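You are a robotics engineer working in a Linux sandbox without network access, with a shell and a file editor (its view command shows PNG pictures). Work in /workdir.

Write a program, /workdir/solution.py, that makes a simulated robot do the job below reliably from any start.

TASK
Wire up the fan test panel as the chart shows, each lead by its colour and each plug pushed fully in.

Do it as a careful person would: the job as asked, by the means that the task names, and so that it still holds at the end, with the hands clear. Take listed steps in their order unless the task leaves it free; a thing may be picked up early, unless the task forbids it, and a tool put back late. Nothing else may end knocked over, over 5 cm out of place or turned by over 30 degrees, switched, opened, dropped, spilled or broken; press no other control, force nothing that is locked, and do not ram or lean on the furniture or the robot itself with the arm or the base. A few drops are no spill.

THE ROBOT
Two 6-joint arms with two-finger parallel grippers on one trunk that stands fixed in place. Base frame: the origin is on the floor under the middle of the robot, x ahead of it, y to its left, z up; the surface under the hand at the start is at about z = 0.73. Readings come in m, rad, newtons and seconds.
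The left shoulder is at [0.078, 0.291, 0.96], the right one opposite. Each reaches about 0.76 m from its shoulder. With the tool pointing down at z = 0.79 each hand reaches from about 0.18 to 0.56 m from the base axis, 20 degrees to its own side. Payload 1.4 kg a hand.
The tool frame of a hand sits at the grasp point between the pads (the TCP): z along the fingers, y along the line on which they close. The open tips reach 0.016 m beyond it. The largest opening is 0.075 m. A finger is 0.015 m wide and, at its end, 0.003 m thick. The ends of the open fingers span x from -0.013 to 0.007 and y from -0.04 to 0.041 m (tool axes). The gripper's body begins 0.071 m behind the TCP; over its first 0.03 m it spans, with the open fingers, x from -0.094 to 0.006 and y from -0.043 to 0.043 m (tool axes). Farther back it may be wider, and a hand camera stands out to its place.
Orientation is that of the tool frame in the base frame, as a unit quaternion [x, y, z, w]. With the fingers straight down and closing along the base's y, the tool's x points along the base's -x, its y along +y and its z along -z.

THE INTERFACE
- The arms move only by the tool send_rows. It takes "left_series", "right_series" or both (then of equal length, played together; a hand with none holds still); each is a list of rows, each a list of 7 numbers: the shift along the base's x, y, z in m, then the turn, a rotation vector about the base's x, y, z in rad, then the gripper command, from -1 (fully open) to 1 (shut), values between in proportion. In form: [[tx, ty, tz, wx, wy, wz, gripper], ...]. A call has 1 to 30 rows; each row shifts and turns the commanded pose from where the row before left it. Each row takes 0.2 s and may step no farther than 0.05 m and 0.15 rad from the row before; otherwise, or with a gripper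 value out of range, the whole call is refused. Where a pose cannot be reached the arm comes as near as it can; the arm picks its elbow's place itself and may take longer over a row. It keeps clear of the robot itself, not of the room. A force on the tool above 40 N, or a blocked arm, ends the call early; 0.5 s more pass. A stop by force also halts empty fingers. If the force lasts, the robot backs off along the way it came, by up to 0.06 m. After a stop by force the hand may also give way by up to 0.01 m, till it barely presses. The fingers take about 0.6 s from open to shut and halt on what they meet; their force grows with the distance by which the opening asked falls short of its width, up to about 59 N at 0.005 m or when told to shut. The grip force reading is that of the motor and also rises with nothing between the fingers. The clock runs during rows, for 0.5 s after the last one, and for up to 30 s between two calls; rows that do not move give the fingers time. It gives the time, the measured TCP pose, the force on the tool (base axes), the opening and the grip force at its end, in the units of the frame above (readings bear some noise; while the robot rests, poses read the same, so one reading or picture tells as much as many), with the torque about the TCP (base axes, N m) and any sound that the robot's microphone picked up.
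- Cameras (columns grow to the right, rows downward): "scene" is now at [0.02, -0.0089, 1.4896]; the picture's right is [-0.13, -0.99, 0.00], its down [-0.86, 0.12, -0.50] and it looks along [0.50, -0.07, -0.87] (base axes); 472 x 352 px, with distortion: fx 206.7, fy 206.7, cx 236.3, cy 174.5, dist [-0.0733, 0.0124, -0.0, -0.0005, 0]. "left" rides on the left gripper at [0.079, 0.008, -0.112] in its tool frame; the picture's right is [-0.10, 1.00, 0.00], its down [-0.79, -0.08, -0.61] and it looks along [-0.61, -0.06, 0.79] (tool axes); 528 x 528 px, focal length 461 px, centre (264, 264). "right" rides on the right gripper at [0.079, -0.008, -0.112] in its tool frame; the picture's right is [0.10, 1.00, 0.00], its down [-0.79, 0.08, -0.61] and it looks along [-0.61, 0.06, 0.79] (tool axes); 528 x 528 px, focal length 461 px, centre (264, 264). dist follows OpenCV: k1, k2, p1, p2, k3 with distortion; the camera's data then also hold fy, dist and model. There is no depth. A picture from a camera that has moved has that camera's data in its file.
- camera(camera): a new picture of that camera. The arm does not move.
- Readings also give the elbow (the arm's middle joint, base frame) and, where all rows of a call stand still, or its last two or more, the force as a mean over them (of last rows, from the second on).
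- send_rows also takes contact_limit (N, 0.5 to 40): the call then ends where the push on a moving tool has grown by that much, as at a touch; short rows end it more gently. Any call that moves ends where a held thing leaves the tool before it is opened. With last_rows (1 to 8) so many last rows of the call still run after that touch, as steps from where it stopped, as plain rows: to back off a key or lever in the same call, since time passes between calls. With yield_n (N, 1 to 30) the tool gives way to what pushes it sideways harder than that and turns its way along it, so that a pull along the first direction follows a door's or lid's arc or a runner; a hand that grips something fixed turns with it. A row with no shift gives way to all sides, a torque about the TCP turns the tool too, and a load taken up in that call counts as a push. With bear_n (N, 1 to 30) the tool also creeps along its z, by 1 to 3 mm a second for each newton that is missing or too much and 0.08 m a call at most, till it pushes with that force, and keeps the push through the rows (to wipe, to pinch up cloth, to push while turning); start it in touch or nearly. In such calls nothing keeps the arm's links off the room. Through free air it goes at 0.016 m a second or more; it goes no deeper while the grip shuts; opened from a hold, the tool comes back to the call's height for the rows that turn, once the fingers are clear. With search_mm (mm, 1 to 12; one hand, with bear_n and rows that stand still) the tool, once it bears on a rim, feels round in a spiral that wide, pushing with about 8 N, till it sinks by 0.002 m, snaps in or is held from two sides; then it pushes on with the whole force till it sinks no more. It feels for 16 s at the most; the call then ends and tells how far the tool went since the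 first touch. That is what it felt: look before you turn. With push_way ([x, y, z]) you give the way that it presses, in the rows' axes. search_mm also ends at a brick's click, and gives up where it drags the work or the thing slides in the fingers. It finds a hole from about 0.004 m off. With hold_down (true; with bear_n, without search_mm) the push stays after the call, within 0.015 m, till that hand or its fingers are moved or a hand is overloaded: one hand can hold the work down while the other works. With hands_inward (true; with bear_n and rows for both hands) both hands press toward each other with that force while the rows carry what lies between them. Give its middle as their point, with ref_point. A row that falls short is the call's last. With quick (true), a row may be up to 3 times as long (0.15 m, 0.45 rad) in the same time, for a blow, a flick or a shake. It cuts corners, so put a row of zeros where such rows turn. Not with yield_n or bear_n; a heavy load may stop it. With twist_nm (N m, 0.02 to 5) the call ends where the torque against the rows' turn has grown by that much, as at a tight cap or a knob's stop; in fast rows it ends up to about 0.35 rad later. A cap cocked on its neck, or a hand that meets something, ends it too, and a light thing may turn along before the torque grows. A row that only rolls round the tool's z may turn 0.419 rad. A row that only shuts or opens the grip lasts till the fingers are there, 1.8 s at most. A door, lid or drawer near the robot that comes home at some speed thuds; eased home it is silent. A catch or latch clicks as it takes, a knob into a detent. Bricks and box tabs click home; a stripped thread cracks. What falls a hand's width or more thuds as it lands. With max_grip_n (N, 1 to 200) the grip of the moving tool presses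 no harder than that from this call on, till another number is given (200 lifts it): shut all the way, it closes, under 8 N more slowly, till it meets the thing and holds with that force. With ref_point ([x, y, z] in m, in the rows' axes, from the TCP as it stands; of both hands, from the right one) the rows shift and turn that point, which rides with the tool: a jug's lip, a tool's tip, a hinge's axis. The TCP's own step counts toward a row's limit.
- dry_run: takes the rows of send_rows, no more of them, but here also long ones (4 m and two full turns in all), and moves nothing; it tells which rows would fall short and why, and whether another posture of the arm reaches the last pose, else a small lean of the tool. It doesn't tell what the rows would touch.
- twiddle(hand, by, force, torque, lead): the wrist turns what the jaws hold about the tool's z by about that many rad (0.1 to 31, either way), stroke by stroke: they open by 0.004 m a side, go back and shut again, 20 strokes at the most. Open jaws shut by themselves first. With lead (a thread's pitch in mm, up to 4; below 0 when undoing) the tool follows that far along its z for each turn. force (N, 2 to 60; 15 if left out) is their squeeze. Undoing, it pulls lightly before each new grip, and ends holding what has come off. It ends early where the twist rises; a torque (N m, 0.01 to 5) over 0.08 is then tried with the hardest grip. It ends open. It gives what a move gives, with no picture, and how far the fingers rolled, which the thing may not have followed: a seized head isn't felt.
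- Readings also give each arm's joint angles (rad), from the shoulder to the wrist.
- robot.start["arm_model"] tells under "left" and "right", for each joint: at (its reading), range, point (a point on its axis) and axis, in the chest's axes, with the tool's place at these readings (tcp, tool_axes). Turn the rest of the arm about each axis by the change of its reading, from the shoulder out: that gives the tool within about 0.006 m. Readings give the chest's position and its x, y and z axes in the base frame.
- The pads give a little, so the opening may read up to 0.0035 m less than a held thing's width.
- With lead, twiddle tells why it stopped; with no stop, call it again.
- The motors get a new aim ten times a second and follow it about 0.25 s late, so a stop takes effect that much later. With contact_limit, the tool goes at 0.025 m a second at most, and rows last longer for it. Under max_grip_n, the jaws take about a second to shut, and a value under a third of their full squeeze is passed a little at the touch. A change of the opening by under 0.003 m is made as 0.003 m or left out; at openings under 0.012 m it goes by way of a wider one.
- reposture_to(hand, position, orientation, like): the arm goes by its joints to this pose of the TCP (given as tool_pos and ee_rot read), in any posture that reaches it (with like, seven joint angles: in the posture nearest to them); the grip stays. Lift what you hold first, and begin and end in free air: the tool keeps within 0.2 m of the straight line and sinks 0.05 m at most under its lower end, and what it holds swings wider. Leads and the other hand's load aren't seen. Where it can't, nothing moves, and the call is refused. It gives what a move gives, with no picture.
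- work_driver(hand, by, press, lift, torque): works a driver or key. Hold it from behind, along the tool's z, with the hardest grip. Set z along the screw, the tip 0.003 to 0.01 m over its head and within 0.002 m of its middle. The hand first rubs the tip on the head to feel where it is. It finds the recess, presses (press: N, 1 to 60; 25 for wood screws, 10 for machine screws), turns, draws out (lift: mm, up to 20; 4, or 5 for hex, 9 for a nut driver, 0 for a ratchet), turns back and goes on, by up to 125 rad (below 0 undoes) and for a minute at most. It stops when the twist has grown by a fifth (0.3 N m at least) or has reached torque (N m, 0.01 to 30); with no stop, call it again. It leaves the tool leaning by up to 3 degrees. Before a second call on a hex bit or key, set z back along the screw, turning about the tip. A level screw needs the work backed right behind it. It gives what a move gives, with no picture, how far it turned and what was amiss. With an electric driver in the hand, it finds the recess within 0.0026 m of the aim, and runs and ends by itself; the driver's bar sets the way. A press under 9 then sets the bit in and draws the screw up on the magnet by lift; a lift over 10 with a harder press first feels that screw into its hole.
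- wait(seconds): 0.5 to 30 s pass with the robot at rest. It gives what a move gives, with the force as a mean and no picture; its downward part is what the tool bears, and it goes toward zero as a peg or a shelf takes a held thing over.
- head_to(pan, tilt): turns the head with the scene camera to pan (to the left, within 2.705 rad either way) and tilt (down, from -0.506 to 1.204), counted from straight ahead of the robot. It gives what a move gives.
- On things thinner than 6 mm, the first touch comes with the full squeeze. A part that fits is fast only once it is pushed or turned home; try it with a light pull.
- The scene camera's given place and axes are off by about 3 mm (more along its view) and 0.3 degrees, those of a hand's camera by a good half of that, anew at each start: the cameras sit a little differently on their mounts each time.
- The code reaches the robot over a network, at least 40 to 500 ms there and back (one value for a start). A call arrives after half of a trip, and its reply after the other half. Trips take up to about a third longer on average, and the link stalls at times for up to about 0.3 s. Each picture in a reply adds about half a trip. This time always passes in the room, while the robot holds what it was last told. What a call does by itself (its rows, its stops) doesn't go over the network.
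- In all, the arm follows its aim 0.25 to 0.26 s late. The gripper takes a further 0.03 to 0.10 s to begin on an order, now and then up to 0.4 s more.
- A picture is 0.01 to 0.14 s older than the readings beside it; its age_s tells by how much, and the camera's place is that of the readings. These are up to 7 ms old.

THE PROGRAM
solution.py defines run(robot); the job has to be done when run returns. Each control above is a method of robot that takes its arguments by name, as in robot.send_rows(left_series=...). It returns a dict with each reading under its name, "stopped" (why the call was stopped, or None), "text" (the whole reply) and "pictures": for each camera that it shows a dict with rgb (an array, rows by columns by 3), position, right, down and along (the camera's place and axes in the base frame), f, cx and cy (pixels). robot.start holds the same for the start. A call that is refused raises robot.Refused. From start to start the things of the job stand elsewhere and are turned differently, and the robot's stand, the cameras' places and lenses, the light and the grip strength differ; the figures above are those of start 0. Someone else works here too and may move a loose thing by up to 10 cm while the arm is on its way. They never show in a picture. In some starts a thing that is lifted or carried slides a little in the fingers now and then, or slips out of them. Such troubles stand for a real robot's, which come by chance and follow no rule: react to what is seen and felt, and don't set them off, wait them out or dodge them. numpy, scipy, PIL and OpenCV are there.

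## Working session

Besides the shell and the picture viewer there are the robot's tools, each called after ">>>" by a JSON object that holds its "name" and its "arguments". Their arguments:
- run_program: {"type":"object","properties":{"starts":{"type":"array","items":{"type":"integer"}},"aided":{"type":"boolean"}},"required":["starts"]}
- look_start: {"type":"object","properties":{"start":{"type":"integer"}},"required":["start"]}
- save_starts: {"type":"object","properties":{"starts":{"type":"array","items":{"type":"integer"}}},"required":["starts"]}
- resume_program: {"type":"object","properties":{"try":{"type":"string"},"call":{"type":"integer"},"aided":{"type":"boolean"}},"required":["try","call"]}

Start 0 reads:
time: 0.0
left_tool_pos: [0.2877, 0.1688, 1.0254]
left_ee_rot: [0.001, 1.0, -0.003, -0.001]
left_force: [0.4, 0.0, -0.6]
left_ft_torque: [-0.01, 0.04, 0.01]
left_gripper_width: 0.075
left_finger_force: 0.1
left_joint angles: [0.447, 0.126, 0.0, 1.511, 1.504, 1.566, 0.445]
left_elbow: [0.108, 0.2769, 1.222]
right_tool_pos: [0.2479, -0.1173, 1.0252]
right_ee_rot: [-0.002, 1.0, -0.001, 0.004]
right_force: [0.1, 0.0, -0.1]
right_ft_torque: [0.02, -0.02, 0.04]
right_gripper_width: 0.075
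right_finger_force: 0.1
right_joint angles: [0.67, 0.098, 0.0, 1.541, 1.499, 1.576, 0.667]
right_elbow: [0.0959, -0.271, 1.2229]
chest position: [-0.0001, 0.0002, 0.9599]
chest axes: [[1.0, 0.0, 0.0], [0.0, 1.0, 0.0], [0.0, 0.0, 1.0]]
head pan, tilt: [-0.134, 1.047]
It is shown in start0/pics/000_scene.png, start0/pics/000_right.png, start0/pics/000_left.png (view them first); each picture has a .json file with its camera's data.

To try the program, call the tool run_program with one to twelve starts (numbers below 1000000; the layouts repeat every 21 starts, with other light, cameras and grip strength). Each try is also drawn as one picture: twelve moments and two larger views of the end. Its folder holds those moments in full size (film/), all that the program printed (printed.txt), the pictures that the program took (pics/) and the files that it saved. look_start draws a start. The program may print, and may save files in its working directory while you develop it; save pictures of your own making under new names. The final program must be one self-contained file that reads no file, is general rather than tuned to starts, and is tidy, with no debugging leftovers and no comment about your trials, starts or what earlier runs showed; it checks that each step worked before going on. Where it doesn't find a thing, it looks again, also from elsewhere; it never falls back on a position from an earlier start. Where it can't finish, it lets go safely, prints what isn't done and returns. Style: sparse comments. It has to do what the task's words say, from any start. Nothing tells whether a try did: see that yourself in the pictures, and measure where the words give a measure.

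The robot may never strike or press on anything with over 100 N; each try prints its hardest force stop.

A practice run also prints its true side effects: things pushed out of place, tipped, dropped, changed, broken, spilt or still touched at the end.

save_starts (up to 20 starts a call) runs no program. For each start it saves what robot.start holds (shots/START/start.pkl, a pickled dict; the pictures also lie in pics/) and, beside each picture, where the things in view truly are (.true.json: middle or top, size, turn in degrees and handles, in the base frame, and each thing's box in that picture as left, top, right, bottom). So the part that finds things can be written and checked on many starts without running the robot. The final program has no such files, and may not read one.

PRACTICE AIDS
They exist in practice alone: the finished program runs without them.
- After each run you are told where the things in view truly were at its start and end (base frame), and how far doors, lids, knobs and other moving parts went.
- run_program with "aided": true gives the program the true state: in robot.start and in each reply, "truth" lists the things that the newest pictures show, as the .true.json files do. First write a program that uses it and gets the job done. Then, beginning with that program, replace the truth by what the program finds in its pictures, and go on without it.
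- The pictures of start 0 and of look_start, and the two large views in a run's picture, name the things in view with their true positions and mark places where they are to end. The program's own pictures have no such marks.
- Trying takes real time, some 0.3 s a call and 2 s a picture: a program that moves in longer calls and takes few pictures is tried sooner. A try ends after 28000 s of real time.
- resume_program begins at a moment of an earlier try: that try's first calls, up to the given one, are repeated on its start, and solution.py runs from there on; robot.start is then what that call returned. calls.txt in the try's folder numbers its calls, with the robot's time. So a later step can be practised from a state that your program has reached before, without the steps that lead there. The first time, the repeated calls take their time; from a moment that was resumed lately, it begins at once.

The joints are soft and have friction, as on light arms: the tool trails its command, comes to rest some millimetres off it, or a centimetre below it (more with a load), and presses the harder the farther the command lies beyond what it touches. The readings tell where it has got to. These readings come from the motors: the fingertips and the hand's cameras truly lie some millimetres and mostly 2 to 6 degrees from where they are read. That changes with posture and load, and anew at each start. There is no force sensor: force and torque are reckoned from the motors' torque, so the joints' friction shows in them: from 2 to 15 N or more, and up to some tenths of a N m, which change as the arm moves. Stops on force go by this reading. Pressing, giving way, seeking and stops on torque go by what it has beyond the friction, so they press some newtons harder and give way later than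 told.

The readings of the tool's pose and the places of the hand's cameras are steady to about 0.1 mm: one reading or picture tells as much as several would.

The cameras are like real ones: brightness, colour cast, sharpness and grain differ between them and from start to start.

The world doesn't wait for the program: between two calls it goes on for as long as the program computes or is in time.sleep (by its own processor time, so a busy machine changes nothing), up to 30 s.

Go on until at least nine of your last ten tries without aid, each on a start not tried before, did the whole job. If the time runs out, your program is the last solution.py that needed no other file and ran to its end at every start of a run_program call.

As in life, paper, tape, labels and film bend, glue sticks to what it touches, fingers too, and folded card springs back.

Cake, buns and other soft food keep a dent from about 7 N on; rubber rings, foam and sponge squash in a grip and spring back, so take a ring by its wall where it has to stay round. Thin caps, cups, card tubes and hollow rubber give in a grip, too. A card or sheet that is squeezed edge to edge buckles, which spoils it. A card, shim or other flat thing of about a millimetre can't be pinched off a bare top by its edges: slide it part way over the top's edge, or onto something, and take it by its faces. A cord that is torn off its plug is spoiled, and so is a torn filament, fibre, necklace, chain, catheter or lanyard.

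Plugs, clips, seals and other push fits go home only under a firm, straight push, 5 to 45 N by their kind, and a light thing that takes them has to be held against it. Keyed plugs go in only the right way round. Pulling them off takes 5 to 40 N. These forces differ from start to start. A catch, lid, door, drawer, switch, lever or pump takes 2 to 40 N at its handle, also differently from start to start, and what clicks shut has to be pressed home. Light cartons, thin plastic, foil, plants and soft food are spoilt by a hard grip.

```bash
cd /workdir; ls -laR . | head -50; cat start0/pics/*.json; nproc; free -g; python3 -c "import sys,numpy,scipy,cv2;print(sys.version,numpy.__version__,scipy.__version__,cv2.__version__)"; pip list 2>/dev/null
```

```text
.:
total 16
drwxr-xr-x  4 agent agent 4096 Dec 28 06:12 .
drwxr-xr-x 22 root  root  4096 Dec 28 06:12 ..
drwxr-xr-x  2 agent agent 4096 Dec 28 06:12 pics
drwxr-xr-x  3 agent agent 4096 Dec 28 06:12 start0

./pics:
total 8
drwxr-xr-x 2 agent agent 4096 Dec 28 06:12 .
drwxr-xr-x 4 agent agent 4096 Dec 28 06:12 ..

./start0:
total 12
drwxr-xr-x 3 agent agent 4096 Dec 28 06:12 .
drwxr-xr-x 4 agent agent 4096 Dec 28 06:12 ..
drwxr-xr-x 2 agent agent 4096 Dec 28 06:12 pics

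./start0/pics:
total 1028
drwxr-xr-x 2 agent agent   4096 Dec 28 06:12 .
drwxr-xr-x 3 agent agent   4096 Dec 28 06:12 ..
-rw-r--r-- 1 agent agent    198 Jan  1  1970 000_left.json
-rw-r--r-- 1 agent agent 398820 Jan  1  1970 000_left.png
-rw-r--r-- 1 agent agent    198 Jan  1  1970 000_right.json
-rw-r--r-- 1 agent agent 377848 Jan  1  1970 000_right.png
-rw-r--r-- 1 agent agent    274 Jan  1  1970 000_scene.json
-rw-r--r-- 1 agent agent 249804 Jan  1  1970 000_scene.png
{"position": [0.2098, 0.178, 1.1372], "right": [0.0992, 0.995, -0.0053], "down": [0.7876, -0.0753, 0.6116], "along": [0.6082, -0.0649, -0.7911], "f": 460.7, "cx": 264.0, "cy": 264.0, "age_s": 0.137}{"position": [0.1688, -0.125, 1.1367], "right": [-0.1009, 0.9949, -0.0026], "down": [0.7824, 0.081, 0.6175], "along": [0.6146, 0.0603, -0.7865], "f": 460.7, "cx": 264.0, "cy": 264.0, "age_s": 0.119}{"position": [0.02, -0.0089, 1.4896], "right": [-0.1337, -0.991, 0.0], "down": [-0.8583, 0.1158, -0.4998], "along": [0.4953, -0.0668, -0.8661], "f": 206.7, "cx": 236.3, "cy": 174.5, "fy": 206.7, "dist": [-0.0733, 0.0124, -0.0, -0.0005, 0], "model": "radial", "age_s": 0.108}2
               total        used        free      shared  buff/cache   available
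Mem:               3           0           3           0           0           3
Swap:              0           0           0
3.13.15 (main, Aug  5 2026, 12:25:43) [GCC 15.3.0] 2.3.5 1.16.1 4.12.0
```

View /workdir/start0/pics/000_scene.png

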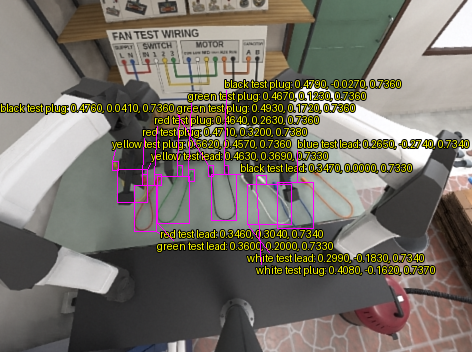

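View /workdir/start0/pics/000_right.png

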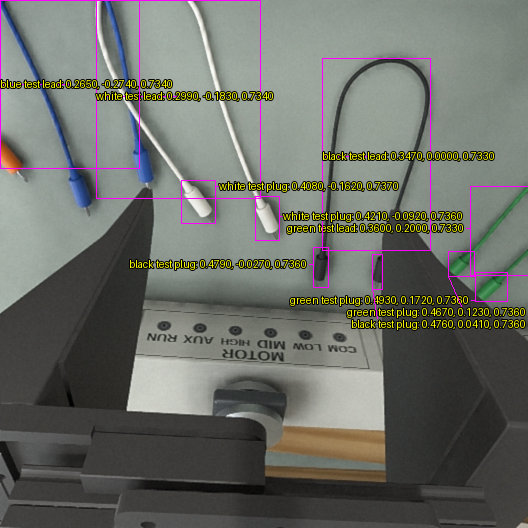

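View /workdir/start0/pics/000_left.png

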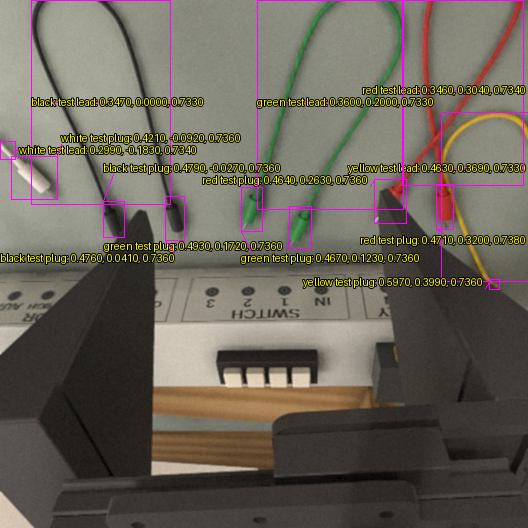

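>>> {"name": "save_starts", "arguments": {"starts": [0,1,2,3,4,5,6,7,8,9,10,11,12,13,14,15,16,17,18,19]}}

```text
shots/0: start.pkl, pics/000_scene.true.json, pics/000_right.true.json, pics/000_left.true.json
shots/1: start.pkl, pics/000_scene.true.json, pics/000_right.true.json, pics/000_left.true.json
shots/2: start.pkl, pics/000_scene.true.json, pics/000_right.true.json, pics/000_left.true.json
shots/3: start.pkl, pics/000_scene.true.json, pics/000_right.true.json, pics/000_left.true.json
shots/4: start.pkl, pics/000_scene.true.json, pics/000_right.true.json, pics/000_left.true.json
shots/5: start.pkl, pics/000_scene.true.json, pics/000_right.true.json, pics/000_left.true.json
shots/6: start.pkl, pics/000_scene.true.json, pics/000_right.true.json, pics/000_left.true.json
shots/7: start.pkl, pics/000_scene.true.json, pics/000_right.true.json, pics/000_left.true.json
shots/8: start.pkl, pics/000_scene.true.json, pics/000_right.true.json, pics/000_left.true.json
shots/9: start.pkl, pics/000_scene.true.json, pics/000_right.true.json, pics/000_left.true.json
shots/10: start.pkl, pics/000_scene.true.json, pics/000_right.true.json, pics/000_left.true.json
shots/11: start.pkl, pics/000_scene.true.json, pics/000_right.true.json, pics/000_left.true.json
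shots/12: start.pkl, pics/000_scene.true.json, pics/000_right.true.json, pics/000_left.true.json
shots/13: start.pkl, pics/000_scene.true.json, pics/000_right.true.json, pics/000_left.true.json
shots/14: start.pkl, pics/000_scene.true.json, pics/000_right.true.json, pics/000_left.true.json
shots/15: start.pkl, pics/000_scene.true.json, pics/000_right.true.json, pics/000_left.true.json
shots/16: start.pkl, pics/000_scene.true.json, pics/000_right.true.json, pics/000_left.true.json
shots/17: start.pkl, pics/000_scene.true.json, pics/000_right.true.json, pics/000_left.true.json
shots/18: start.pkl, pics/000_scene.true.json, pics/000_right.true.json, pics/000_left.true.json
shots/19: start.pkl, pics/000_scene.true.json, pics/000_right.true.json, pics/000_left.true.json
```

>>> {"name": "look_start", "arguments": {"start": 1}}

```text
time: 0.0
left_tool_pos: [0.2763, 0.4411, 1.0224]
left_ee_rot: [-0.001, 1.0, 0.003, -0.003]
left_force: [-0.2, 0.0, 0.4]
left_ft_torque: [0.01, -0.02, 0.0]
left_gripper_width: 0.0749
left_finger_force: 0.0
left_joint angles: [-0.492, 0.103, 0.0, 1.548, 1.491, 1.58, -0.49]
left_elbow: [0.102, 0.322, 1.223]
right_tool_pos: [0.28, -0.1815, 1.0261]
right_ee_rot: [-0.001, 1.0, 0.005, 0.002]
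right_force: [1.3, -0.2, -0.8]
right_ft_torque: [0.01, 0.01, -0.01]
right_gripper_width: 0.0749
right_finger_force: 0.2
right_joint angles: [0.419, 0.072, 0.0, 1.567, 1.494, 1.562, 0.415]
right_elbow: [0.0961, -0.2841, 1.223]
chest position: [0.0, 0.0, 0.9599]
chest axes: [[1.0, 0.0, 0.0], [0.0, 1.0, 0.0], [0.0, 0.0, 1.0]]
head pan, tilt: [-0.133, 1.087]
pictures: runs/002_start1/pics/000_scene.png, runs/002_start1/pics/000_right.png, runs/002_start1/pics/000_left.png
```

```bash
cd /workdir; ls shots/0 shots/0/pics; cat shots/0/pics/000_scene.true.json; echo; python3 -c "
import pickle
d=pickle.load(open('shots/0/start.pkl','rb'))
for k,v in d.items():
    if k=='pictures':
        for c,p in v.items(): print(c,{a:(b if a!='rgb' else b.shape) for a,b in p.items()})
    else: print(k,repr(v))
"
```

```text
shots/0:
pics
start.pkl

shots/0/pics:
000_left.json
000_left.png
000_left.true.json
000_right.json
000_right.png
000_right.true.json
000_scene.json
000_scene.png
000_scene.true.json
{"time_s": 0.0, "things": [{"name": "yellow test lead", "centre": [0.463, 0.369, 0.733], "corners": [[0.54, 0.444, 0.736], [0.381, 0.361, 0.732], [0.402, 0.314, 0.732], [0.575, 0.386, 0.736]], "top_z": 0.737, "box": [117, 169, 147, 202]}, {"name": "yellow test plug", "centre": [0.562, 0.457, 0.736], "size": [0.013, 0.013, 0.055], "yaw": -59.0, "tilt": 90, "foot_top_z": [0.73, 0.743], "box": [112, 161, 118, 170]}, {"name": "yellow test plug", "centre": [0.597, 0.399, 0.736], "size": [0.013, 0.013, 0.055], "yaw": -59.0, "tilt": 90, "foot_top_z": [0.73, 0.743]}, {"name": "red test lead", "centre": [0.346, 0.304, 0.734], "corners": [[0.272, 0.338, 0.732], [0.264, 0.291, 0.732], [0.441, 0.274, 0.736], [0.446, 0.313, 0.737]], "top_z": 0.739, "box": [134, 185, 156, 231]}, {"name": "red test plug",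 "centre": [0.471, 0.32, 0.738], "size": [0.013, 0.013, 0.055], "yaw": 105.0, "tilt": 92, "foot_top_z": [0.729, 0.747], "box": [142, 174, 147, 185]}, {"name": "red test plug", "centre": [0.464, 0.263, 0.736], "size": [0.013, 0.013, 0.055], "yaw": 65.0, "tilt": 90, "foot_top_z": [0.73, 0.743], "box": [154, 174, 161, 185]}, {"name": "green test lead", "centre": [0.36, 0.2, 0.733], "corners": [[0.301, 0.256, 0.732], [0.278, 0.21, 0.732], [0.444, 0.133, 0.736], [0.469, 0.182, 0.736]], "top_z": 0.737, "box": [157, 176, 189, 223]}, {"name": "green test plug", "centre": [0.493, 0.172, 0.736], "size": [0.013, 0.013, 0.055], "yaw": -112.0, "tilt": 90, "foot_top_z": [0.73, 0.743], "box": [177, 165, 182, 176]}, {"name": "green test plug", "centre": [0.467, 0.123, 0.736], "size": [0.013, 0.013, 0.055], "yaw": -112.0, "tilt": 90, "foot_top_z": [0.73, 0.743], "box": [188, 169, 194, 181]}, {"name": "black test lead", "centre": [0.347, 0.0, 0.733], "corners": [[0.45, 0.04, 0.736], [0.267, 0.021, 0.732], [0.27, -0.031, 0.732], [0.454, -0.028, 0.736]], "top_z": 0.737, "box": [211, 174, 236, 220]}, {"name": "black test plug", "centre": [0.476, 0.041, 0.736], "size": [0.013, 0.013, 0.055], "yaw": -87.0, "tilt": 90, "foot_top_z": [0.73, 0.743], "box": [208, 165, 213, 176]}, {"name": "black test plug", "centre": [0.479, -0.027, 0.736], "size": [0.013, 0.013, 0.055], "yaw": -87.0, "tilt": 90, "foot_top_z": [0.73, 0.743], "box": [224, 165, 228, 174]}, {"name": "white test lead", "centre": [0.299, -0.183, 0.734], "corners": [[0.398, -0.104, 0.736], [0.217, -0.194, 0.732], [0.238, -0.242, 0.732], [0.387, -0.177, 0.737]], "top_z": 0.738, "box": [247, 184, 291, 224]}, {"name": "white test plug", "centre": [0.421, -0.092, 0.736], "size": [0.013, 0.013, 0.055], "yaw": -62.0, "tilt": 90, "foot_top_z":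 [0.73, 0.743]}, {"name": "white test plug", "centre": [0.408, -0.162, 0.737], "size": [0.013, 0.013, 0.055], "yaw": -56.0, "tilt": 89, "foot_top_z": [0.73, 0.744], "box": [256, 175, 266, 184]}, {"name": "blue test lead", "centre": [0.265, -0.274, 0.734], "corners": [[0.35, -0.219, 0.736], [0.183, -0.265, 0.735], [0.198, -0.319, 0.732], [0.383, -0.282, 0.736]], "top_z": 0.737, "box": [277, 182, 313, 228]}]}
stopped None
text 'time: 0.0\nleft_tool_pos: [0.2877, 0.1688, 1.0254]\nleft_ee_rot: [0.001, 1.0, -0.003, -0.001]\nleft_force: [0.4, 0.0, -0.6]\nleft_ft_torque: [-0.01, 0.04, 0.01]\nleft_gripper_width: 0.075\nleft_finger_force: 0.1\nleft_joint angles: [0.447, 0.126, 0.0, 1.511, 1.504, 1.566, 0.445]\nleft_elbow: [0.108, 0.2769, 1.222]\nright_tool_pos: [0.2479, -0.1173, 1.0252]\nright_ee_rot: [-0.002, 1.0, -0.001, 0.004]\nright_force: [0.1, 0.0, -0.1]\nright_ft_torque: [0.02, -0.02, 0.04]\nright_gripper_width: 0.075\nright_finger_force: 0.1\nright_joint angles: [0.67, 0.098, 0.0, 1.541, 1.499, 1.576, 0.667]\nright_elbow: [0.0959, -0.271, 1.2229]\nchest position: [-0.0001, 0.0002, 0.9599]\nchest axes: [[1.0, 0.0, 0.0], [0.0, 1.0, 0.0], [0.0, 0.0, 1.0]]\nhead pan, tilt: [-0.134, 1.047]'
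time 0.0
left_tool_pos [0.2877, 0.1688, 1.0254]
left_ee_rot [0.001, 1.0, -0.003, -0.001]
left_force [0.4, 0.0, -0.6]
left_ft_torque [-0.01, 0.04, 0.01]
left_gripper_width 0.075
left_finger_force 0.1
left_joint angles [0.447, 0.126, 0.0, 1.511, 1.504, 1.566, 0.445]
left_elbow [0.108, 0.2769, 1.222]
right_tool_pos [0.2479, -0.1173, 1.0252]
right_ee_rot [-0.002, 1.0, -0.001, 0.004]
right_force [0.1, 0.0, -0.1]
right_ft_torque [0.02, -0.02, 0.04]
right_gripper_width 0.075
right_finger_force 0.1
right_joint angles [0.67, 0.098, 0.0, 1.541, 1.499, 1.576, 0.667]
right_elbow [0.0959, -0.271, 1.2229]
chest position [-0.0001, 0.0002, 0.9599]
chest axes [[1.0, 0.0, 0.0], [0.0, 1.0, 0.0], [0.0, 0.0, 1.0]]
head pan, tilt [-0.134, 1.047]
scene {'position': array([ 0.02  , -0.0089,  1.4896]), 'right': array([-0.1337, -0.991 ,  0.    ]), 'down': array([-0.8583,  0.1158, -0.4998]), 'along': array([ 0.4953, -0.0668, -0.8661]), 'f': 206.7, 'cx': 236.3, 'cy': 174.5, 'fy': 206.7, 'dist': array([-0.0733,  0.0124, -0.    , -0.0005,  0.    ]), 'model': 'radial', 'age_s': 0.108, 'rgb': (352, 472, 3)}
right {'position': array([ 0.1688, -0.125 ,  1.1367]), 'right': array([-0.1009,  0.9949, -0.0026]), 'down': array([0.7824, 0.081 , 0.6175]), 'along': array([ 0.6146,  0.0603, -0.7865]), 'f': 460.7, 'cx': 264.0, 'cy': 264.0, 'age_s': 0.119, 'rgb': (528, 528, 3)}
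left {'position': array([0.2098, 0.178 , 1.1372]), 'right': array([ 0.0992,  0.995 , -0.0053]), 'down': array([ 0.7876, -0.0753,  0.6116]), 'along': array([ 0.6082, -0.0649, -0.7911]), 'f': 460.7, 'cx': 264.0, 'cy': 264.0, 'age_s': 0.137, 'rgb': (528, 528, 3)}
arm_model {'left': {'at': [0.44663, 0.12549, 0.0, 1.51128, 1.5043, 1.56486, 0.44454], 'range': [[-2.58309, 3.01942], [-1.53589, 2.05949], [0.0, 0.0], [0.03491, 3.05433], [-1.53589, 1.53589], [0.03491, 3.10669], [-2.05949, 2.05949]], 'point': [[0.06, 0.3, -0.0409], [0.078, 0.2913, 0.0], [0.078, 0.2913, 0.0], [0.1078, 0.2771, 0.2619], [0.3319, 0.1698, 0.3056], [0.3676, 0.1527, 0.2317], [0.3319, 0.1696, 0.1963]], 'axis': [[0.0, 0.0, -1.0], [0.4319, 0.9019, 0.0], [0.0, 0.0, 0.0], [0.4319, 0.9019, 0.0], [0.4319, 0.9019, 0.0], [0.9019, -0.4319, 0.0005], [0.0021, 0.0056, 1.0]], 'slides': [False, False, False, False, False, False, False], 'tcp': [0.2876, 0.1689, 0.0654], 'tool_axes': [[-1.0, 0.002, 0.0021], [0.002, 1.0, -0.0056], [-0.0021, -0.0056, -1.0]]}, 'right': {'at': [0.67073, 0.09826, 0.0, 1.5406, 1.49906, 1.57638, 0.66741], 'range': [[-2.58309, 3.01942], [-1.53589, 2.05949], [0.0, 0.0], [0.03491, 3.05433], [-1.53589, 1.53589], [0.03491, 3.10669], [-2.05949, 2.05949]], 'point': [[0.06, -0.3, -0.0409], [0.0757, -0.2875, 0.0], [0.0757, -0.2875, 0.0], [0.096, -0.2714, 0.2627], [0.2906, -0.117, 0.3059], [0.3218, -0.0923, 0.2321], [0.2911, -0.1169, 0.1966]], 'axis': [[0.0, 0.0, 1.0], [-0.6216, 0.7834, 0.0], [0.0, 0.0, 0.0], [-0.6216, 0.7834, 0.0], [-0.6216, 0.7834, 0.0], [-0.7834, -0.6216, -0.0037], [0.0063, -0.002, -1.0]], 'slides': [False, False, False, False, False, False, False], 'tcp': [0.2479, -0.1173, 0.0653], 'tool_axes': [[-1.0, -0.0033, -0.0063], [-0.0033, 1.0, -0.0021], [0.0063, -0.002, -1.0]]}}
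```

```bash
cd /workdir; mkdir -p v; python3 -c "
import pickle,cv2,numpy as np
ims=[]
for s in range(20):
    d=pickle.load(open(f'shots/{s}/start.pkl','rb'))
    ims.append(d['pictures']['scene']['rgb'][:,:,::-1].copy())
    print(s,ims[-1].shape,d['head pan, tilt'] if 'head pan, tilt' in d else None, d['pictures']['scene']['f'])
cv2.imwrite('v/s0.png',cv2.resize(ims[0],None,fx=3,fy=3,interpolation=cv2.INTER_CUBIC))
for k in range(2):
    cv2.imwrite(f'v/m{k}.png',np.vstack([np.hstack(ims[k*9+r*3:k*9+r*3+3]) for r in range(3)]))
"
```

```text
0 (352, 472, 3) [-0.134, 1.047] 206.7
1 (352, 472, 3) [-0.133, 1.087] 267.5
2 (352, 472, 3) [-0.101, 0.956] 211.7
3 (352, 472, 3) [0.271, 1.068] 228.9
4 (352, 472, 3) [0.201, 1.084] 253.4
5 (352, 472, 3) [0.312, 1.08] 268.9
6 (352, 472, 3) [0.157, 1.051] 208.7
7 (352, 472, 3) [0.375, 1.045] 241.1
8 (352, 472, 3) [0.01, 1.084] 264.5
9 (352, 472, 3) [-0.016, 0.974] 237.9
10 (352, 472, 3) [0.01, 1.147] 227.0
11 (352, 472, 3) [0.33, 1.082] 256.8
12 (352, 472, 3) [0.012, 1.061] 257.3
13 (352, 472, 3) [0.096, 1.044] 206.8
14 (352, 472, 3) [0.248, 1.011] 200.8
15 (352, 472, 3) [0.035, 1.065] 205.1
16 (352, 472, 3) [0.545, 1.105] 245.7
17 (352, 472, 3) [0.009, 1.068] 210.0
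18 (352, 472, 3) [0.284, 1.096] 211.8
19 (352, 472, 3) [0.37, 1.091] 226.2
```

View /workdir/v/s0.png

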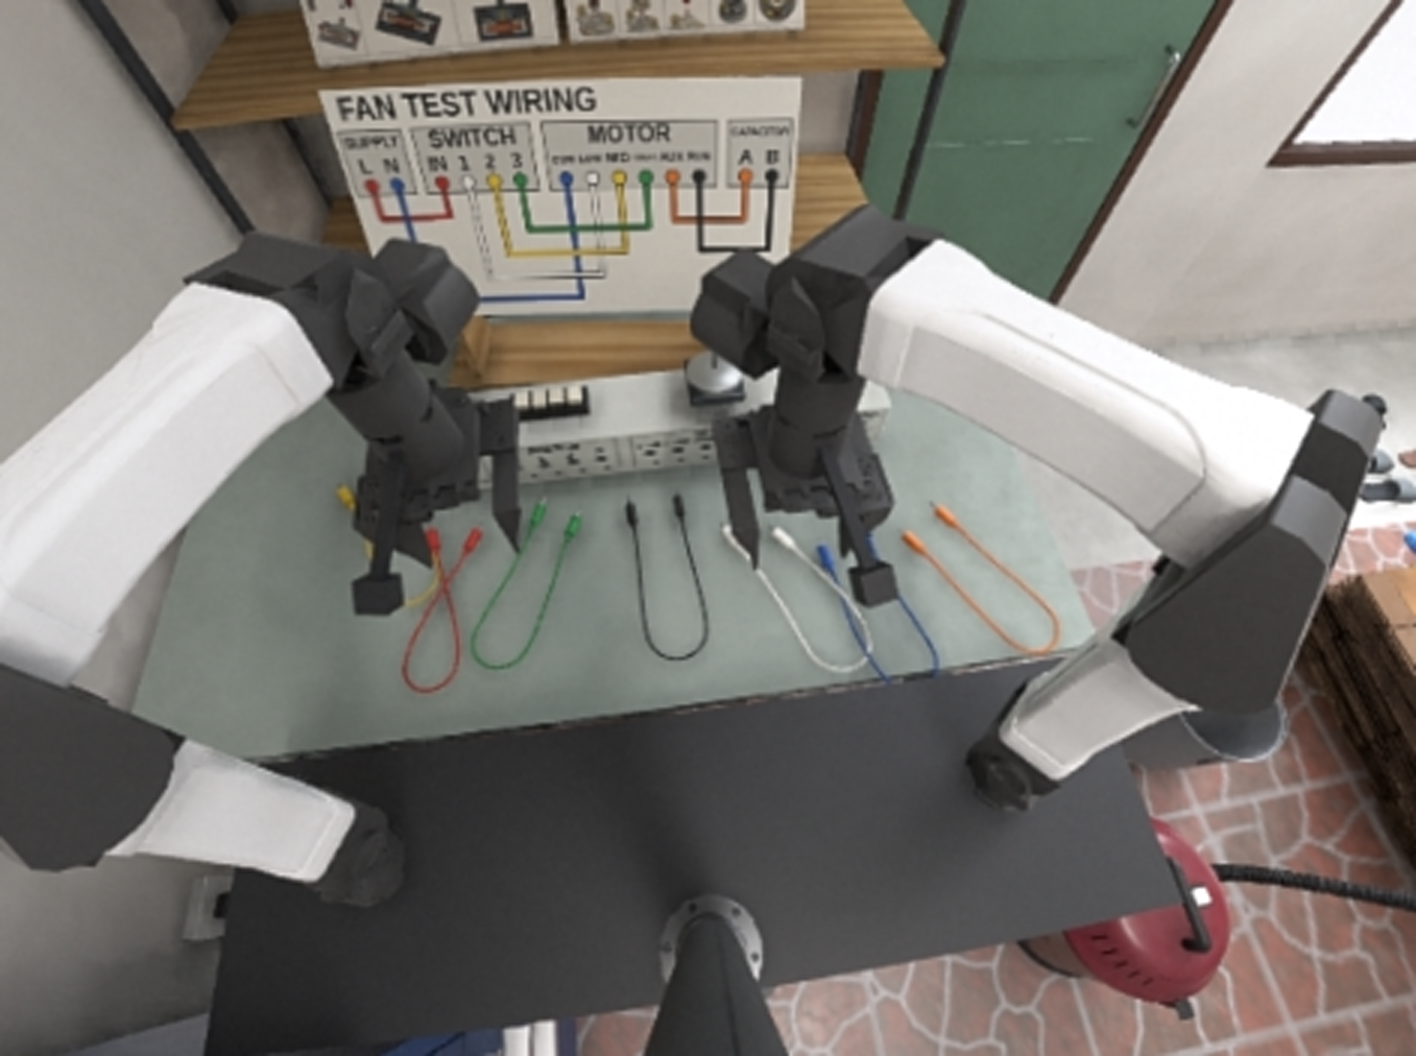

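View /workdir/v/m0.png

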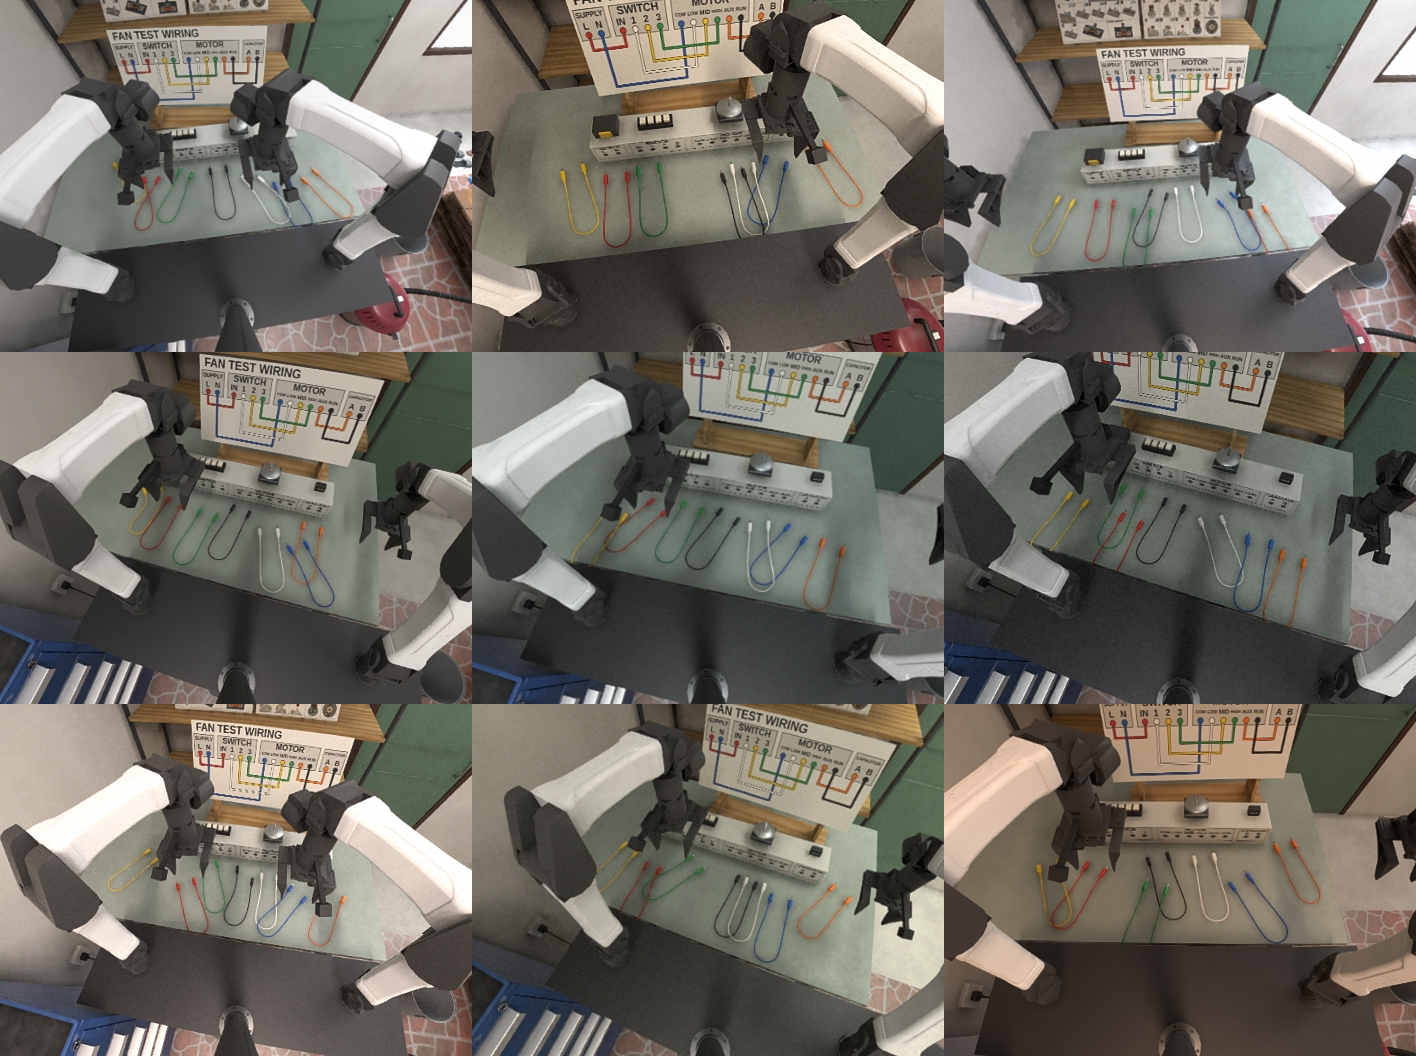

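View /workdir/v/m1.png

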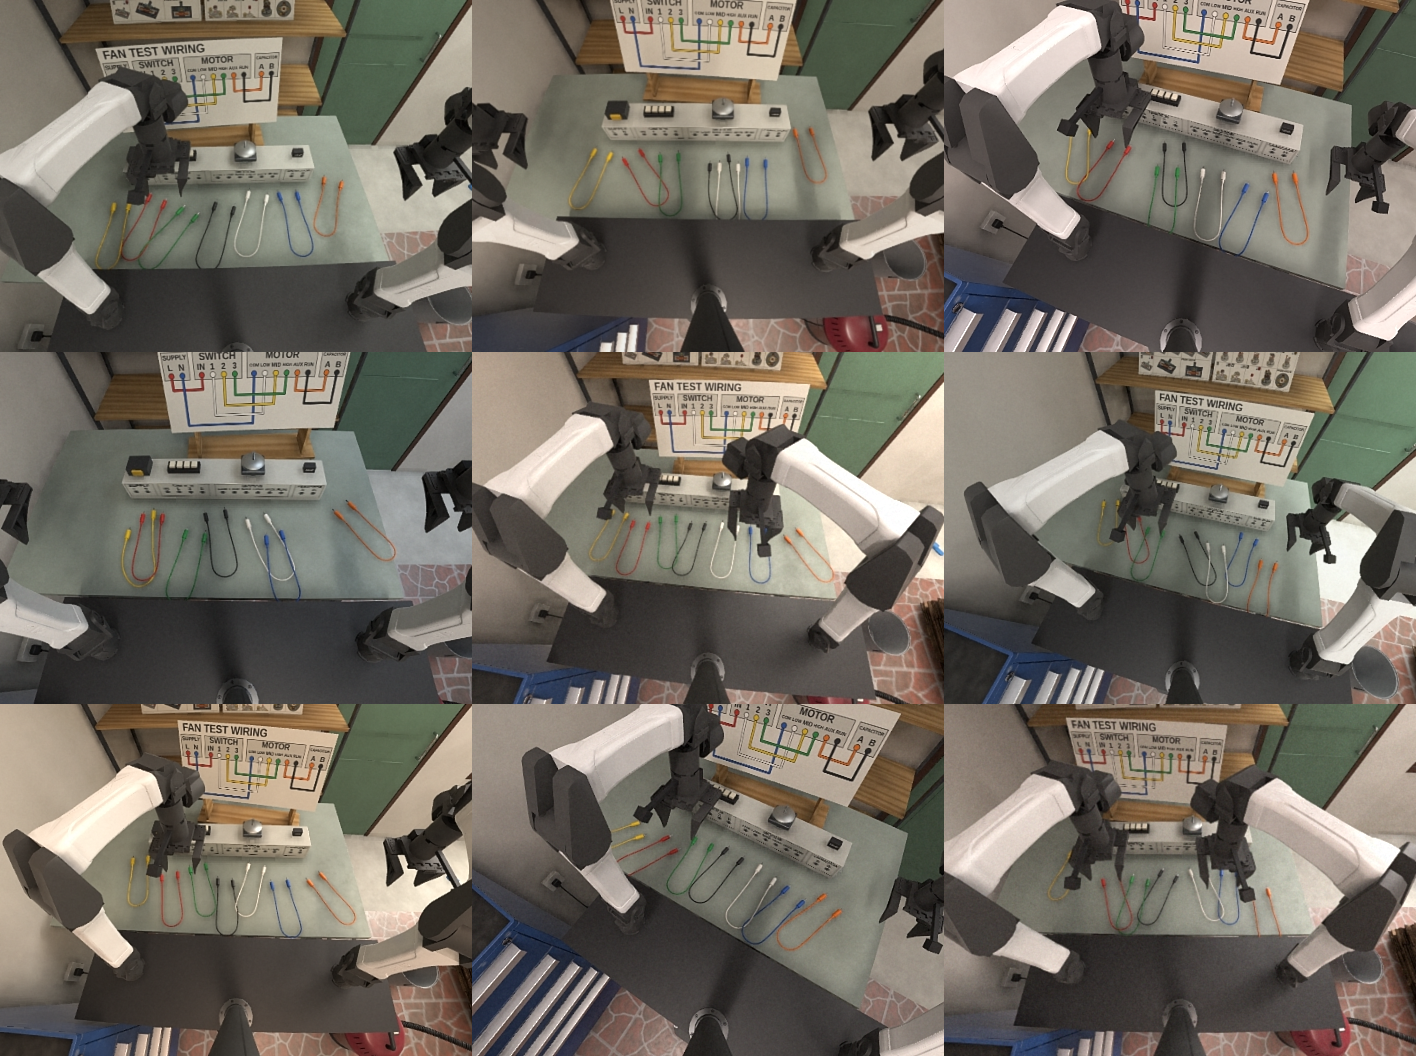

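```bash
cd /workdir; python3 -c "
import json,glob,collections
c=collections.Counter()
ex={}
for f in glob.glob('shots/*/pics/*.true.json'):
    d=json.load(open(f))
    for t in d['things']:
        c[t['name']]+=1; ex[t['name']]=t
    ks=d.keys()
print(ks)
for k in c: print(k,c[k],ex[k])
"; cat shots/12/pics/000_scene.true.json | python3 -c "
import json,sys
for t in json.load(sys.stdin)['things']: print(t)"; ls runs/*
```

```text
dict_keys(['time_s', 'things'])
yellow test lead 60 {'name': 'yellow test lead', 'centre': [0.35, 0.335, 0.733], 'corners': [[0.441, 0.397, 0.736], [0.267, 0.337, 0.732], [0.282, 0.287, 0.732], [0.46, 0.332, 0.736]], 'top_z': 0.737, 'box': [99, 47, 254, 255]}
yellow test plug 99 {'name': 'yellow test plug', 'centre': [0.484, 0.339, 0.736], 'size': [0.013, 0.013, 0.055], 'yaw': -73.0, 'tilt': 90, 'foot_top_z': [0.73, 0.743], 'box': [189, 252, 215, 293]}
red test lead 60 {'name': 'red test lead', 'centre': [0.303, 0.226, 0.733], 'corners': [[0.407, 0.263, 0.736], [0.224, 0.25, 0.732], [0.226, 0.198, 0.732], [0.409, 0.195, 0.736]], 'top_z': 0.737, 'box': [0, 0, 116, 220]}
red test plug 120 {'name': 'red test plug', 'centre': [0.435, 0.196, 0.736], 'size': [0.013, 0.013, 0.055], 'yaw': -88.0, 'tilt': 90, 'foot_top_z': [0.73, 0.743], 'box': [46, 218, 70, 265]}
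green test lead 60 {'name': 'green test lead', 'centre': [0.32, 0.12, 0.733], 'corners': [[0.424, 0.159, 0.736], [0.241, 0.143, 0.732], [0.243, 0.091, 0.732], [0.427, 0.091, 0.736]], 'top_z': 0.737, 'box': [0, 182, 22, 235]}
green test plug 120 {'name': 'green test plug', 'centre': [0.452, 0.092, 0.736], 'size': [0.013, 0.013, 0.055], 'yaw': -87.0, 'tilt': 90, 'foot_top_z': [0.73, 0.743]}
black test lead 60 {'name': 'black test lead', 'centre': [0.263, -0.152, 0.735], 'corners': [[0.363, -0.107, 0.736], [0.181, -0.134, 0.735], [0.188, -0.185, 0.739], [0.371, -0.174, 0.737]], 'top_z': 0.739}
black test plug 120 {'name': 'black test plug', 'centre': [0.397, -0.171, 0.737], 'size': [0.013, 0.013, 0.055], 'yaw': -83.0, 'tilt': 88, 'foot_top_z': [0.73, 0.744]}
white test lead 60 {'name': 'white test lead', 'centre': [0.284, -0.173, 0.735], 'corners': [[0.391, -0.138, 0.736], [0.207, -0.148, 0.732], [0.205, -0.2, 0.735], [0.388, -0.205, 0.737]], 'top_z': 0.74}
white test plug 120 {'name': 'white test plug', 'centre': [0.413, -0.207, 0.737], 'size': [0.013, 0.013, 0.055], 'yaw': -92.0, 'tilt': 90, 'foot_top_z': [0.73, 0.744]}
blue test lead 60 {'name': 'blue test lead', 'centre': [0.304, -0.221, 0.734], 'corners': [[0.253, -0.159, 0.737], [0.223, -0.207, 0.735], [0.38, -0.3, 0.736], [0.412, -0.241, 0.736]], 'top_z': 0.739}
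blue test plug 21 {'name': 'blue test plug', 'centre': [0.459, -0.171, 0.736], 'size': [0.013, 0.013, 0.055], 'yaw': -123.0, 'tilt': 90, 'foot_top_z': [0.73, 0.743]}
{'name': 'yellow test lead', 'centre': [0.318, 0.306, 0.733], 'corners': [[0.378, 0.367, 0.736], [0.236, 0.318, 0.732], [0.25, 0.264, 0.732], [0.455, 0.29, 0.736]], 'top_z': 0.737, 'box': [121, 169, 156, 235]}
{'name': 'yellow test plug', 'centre': [0.403, 0.366, 0.736], 'size': [0.013, 0.013, 0.055], 'yaw': -93.0, 'tilt': 90, 'foot_top_z': [0.73, 0.743], 'box': [125, 174, 132, 189]}
{'name': 'yellow test plug', 'centre': [0.481, 0.293, 0.736], 'size': [0.013, 0.013, 0.055], 'yaw': -83.0, 'tilt': 90, 'foot_top_z': [0.73, 0.743], 'box': [151, 156, 156, 169]}
{'name': 'red test lead', 'centre': [0.336, 0.292, 0.734], 'corners': [[0.441, 0.328, 0.736], [0.258, 0.315, 0.733], [0.261, 0.26, 0.736], [0.441, 0.26, 0.736]], 'top_z': 0.737, 'box': [131, 173, 162, 229]}
{'name': 'red test plug', 'centre': [0.466, 0.328, 0.736], 'size': [0.013, 0.013, 0.055], 'yaw': -90.0, 'tilt': 90, 'foot_top_z': [0.73, 0.743], 'box': [139, 159, 145, 173]}
{'name': 'red test plug', 'centre': [0.467, 0.26, 0.736], 'size': [0.013, 0.013, 0.055], 'yaw': -90.0, 'tilt': 90, 'foot_top_z': [0.73, 0.743], 'box': [159, 159, 165, 173]}
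{'name': 'green test lead', 'centre': [0.272, 0.165, 0.733], 'corners': [[0.2, 0.206, 0.732], [0.19, 0.154, 0.732], [0.369, 0.114, 0.736], [0.382, 0.179, 0.736]], 'top_z': 0.737, 'box': [165, 189, 204, 249]}
{'name': 'green test plug', 'centre': [0.407, 0.174, 0.736], 'size': [0.013, 0.013, 0.055], 'yaw': -101.0, 'tilt': 90, 'foot_top_z': [0.73, 0.743], 'box': [182, 174, 188, 190]}
{'name': 'green test plug', 'centre': [0.394, 0.111, 0.736], 'size': [0.013, 0.013, 0.055], 'yaw': -97.0, 'tilt': 90, 'foot_top_z': [0.73, 0.743], 'box': [202, 178, 207, 193]}
{'name': 'black test lead', 'centre': [0.352, 0.051, 0.733], 'corners': [[0.448, 0.105, 0.736], [0.27, 0.061, 0.732], [0.28, 0.01, 0.732], [0.461, 0.04, 0.736]], 'top_z': 0.737, 'box': [207, 168, 238, 225]}
{'name': 'black test plug', 'centre': [0.473, 0.111, 0.736], 'size': [0.013, 0.013, 0.055], 'yaw': -75.0, 'tilt': 90, 'foot_top_z': [0.73, 0.743], 'box': [203, 158, 209, 172]}
{'name': 'black test plug', 'centre': [0.486, 0.045, 0.736], 'size': [0.013, 0.013, 0.055], 'yaw': -78.0, 'tilt': 90, 'foot_top_z': [0.73, 0.743], 'box': [223, 155, 228, 168]}
{'name': 'white test lead', 'centre': [0.339, -0.113, 0.733], 'corners': [[0.424, -0.038, 0.736], [0.259, -0.117, 0.732], [0.28, -0.169, 0.732], [0.447, -0.109, 0.736]], 'top_z': 0.737, 'box': [250, 172, 295, 229]}
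{'name': 'white test plug', 'centre': [0.448, -0.032, 0.736], 'size': [0.013, 0.013, 0.055], 'yaw': -75.0, 'tilt': 90, 'foot_top_z': [0.73, 0.743], 'box': [245, 165, 251, 178]}
{'name': 'white test plug', 'centre': [0.47, -0.097, 0.736], 'size': [0.013, 0.013, 0.055], 'yaw': -63.0, 'tilt': 90, 'foot_top_z': [0.73, 0.743], 'box': [263, 159, 272, 173]}
{'name': 'blue test lead', 'centre': [0.269, -0.136, 0.734], 'corners': [[0.363, -0.092, 0.736], [0.188, -0.123, 0.731], [0.2, -0.177, 0.732], [0.382, -0.148, 0.737]], 'top_z': 0.737, 'box': [266, 190, 301, 250]}
pics
```

View /workdir/runs/002_start1/pics/000_scene.png

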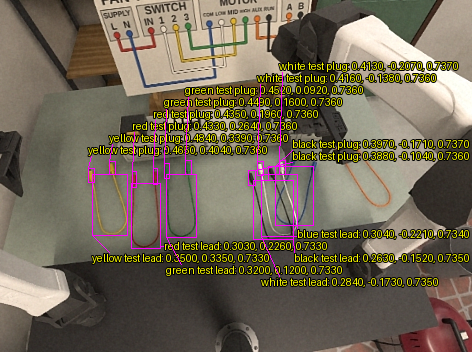

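```bash
cd /workdir; python3 -c "
import pickle,cv2,numpy as np
ims=[]
for s,c in [(0,'left'),(0,'right'),(1,'right'),(3,'left'),(6,'right'),(13,'right')]:
    d=pickle.load(open(f'shots/{s}/start.pkl','rb'))
    ims.append(d['pictures'][c]['rgb'][::-1,::-1,::-1].copy())
cv2.imwrite(f'v/h.png',np.vstack([np.hstack(ims[r*3:r*3+3]) for r in range(2)]))
for s in range(20):
    d=pickle.load(open(f'shots/{s}/start.pkl','rb'))
    print(s,[(c,d['pictures'][c]['f'],d['pictures'][c]['rgb'].shape[0]) for c in ('left','right')], d['left_tool_pos'],d['right_tool_pos'],d['chest position'])
"
```

```text
0 [('left', 460.7, 528), ('right', 460.7, 528)] [0.2877, 0.1688, 1.0254] [0.2479, -0.1173, 1.0252] [-0.0001, 0.0002, 0.9599]
1 [('left', 460.7, 528), ('right', 460.7, 528)] [0.2763, 0.4411, 1.0224] [0.28, -0.1815, 1.0261] [0.0, 0.0, 0.9599]
2 [('left', 460.7, 528), ('right', 460.7, 528)] [0.2614, 0.462, 1.0237] [0.2945, -0.1492, 1.0266] [0.0, 0.0, 0.96]
3 [('left', 460.7, 528), ('right', 460.7, 528)] [0.2911, 0.2649, 1.0252] [0.397, -0.303, 0.8847] [0.0, -0.0, 0.96]
4 [('left', 460.7, 528), ('right', 460.7, 528)] [0.2757, 0.1909, 1.0252] [0.2781, -0.4416, 1.0245] [-0.0, -0.0, 0.9601]
5 [('left', 460.7, 528), ('right', 460.7, 528)] [0.2686, 0.288, 1.0249] [0.398, -0.3008, 0.8853] [0.0, 0.0001, 0.9601]
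6 [('left', 460.7, 528), ('right', 460.7, 528)] [0.2809, 0.1774, 1.0261] [0.2559, -0.098, 1.0257] [0.0001, 0.0, 0.96]
7 [('left', 460.7, 528), ('right', 460.7, 528)] [0.3119, 0.243, 1.0255] [0.397, -0.303, 0.8848] [0.0, 0.0001, 0.9599]
8 [('left', 460.7, 528), ('right', 460.7, 528)] [0.2858, 0.1754, 1.0261] [0.2731, -0.4484, 1.0238] [0.0003, 0.0001, 0.9599]
9 [('left', 460.7, 528), ('right', 460.7, 528)] [0.2949, 0.1558, 1.0262] [0.2772, -0.4432, 1.0234] [0.0, -0.0001, 0.96]
10 [('left', 460.7, 528), ('right', 460.7, 528)] [0.2449, 0.4787, 1.0233] [0.2767, -0.4418, 1.0235] [0.0001, -0.0001, 0.96]
11 [('left', 460.7, 528), ('right', 460.7, 528)] [0.2834, 0.2751, 1.0254] [0.3969, -0.2973, 0.8854] [0.0, 0.0001, 0.9601]
12 [('left', 460.7, 528), ('right', 460.7, 528)] [0.244, 0.4859, 1.0254] [0.2808, -0.4382, 1.0263] [-0.0001, 0.0, 0.96]
13 [('left', 460.7, 528), ('right', 460.7, 528)] [0.3191, 0.2344, 1.0255] [0.2634, -0.0764, 1.0256] [-0.0001, 0.0001, 0.9601]
14 [('left', 460.7, 528), ('right', 460.7, 528)] [0.2738, 0.1872, 1.0259] [0.3969, -0.2996, 0.8848] [0.0001, 0.0001, 0.9599]
15 [('left', 460.7, 528), ('right', 460.7, 528)] [0.2981, 0.154, 1.0265] [0.2821, -0.4353, 1.0221] [-0.0, 0.0, 0.9598]
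16 [('left', 460.7, 528), ('right', 460.7, 528)] [0.2791, 0.2798, 1.0256] [0.3976, -0.3031, 0.8849] [-0.0001, 0.0, 0.9601]
17 [('left', 460.7, 528), ('right', 460.7, 528)] [0.2737, 0.1902, 1.0257] [0.2556, -0.1011, 1.0261] [-0.0001, -0.0001, 0.96]
18 [('left', 460.7, 528), ('right', 460.7, 528)] [0.2886, 0.271, 1.0251] [0.3979, -0.299, 0.8857] [0.0001, -0.0, 0.9599]
19 [('left', 460.7, 528), ('right', 460.7, 528)] [0.2759, 0.3354, 1.0249] [0.3977, -0.2975, 0.8852] [-0.0001, -0.0001, 0.9599]
```

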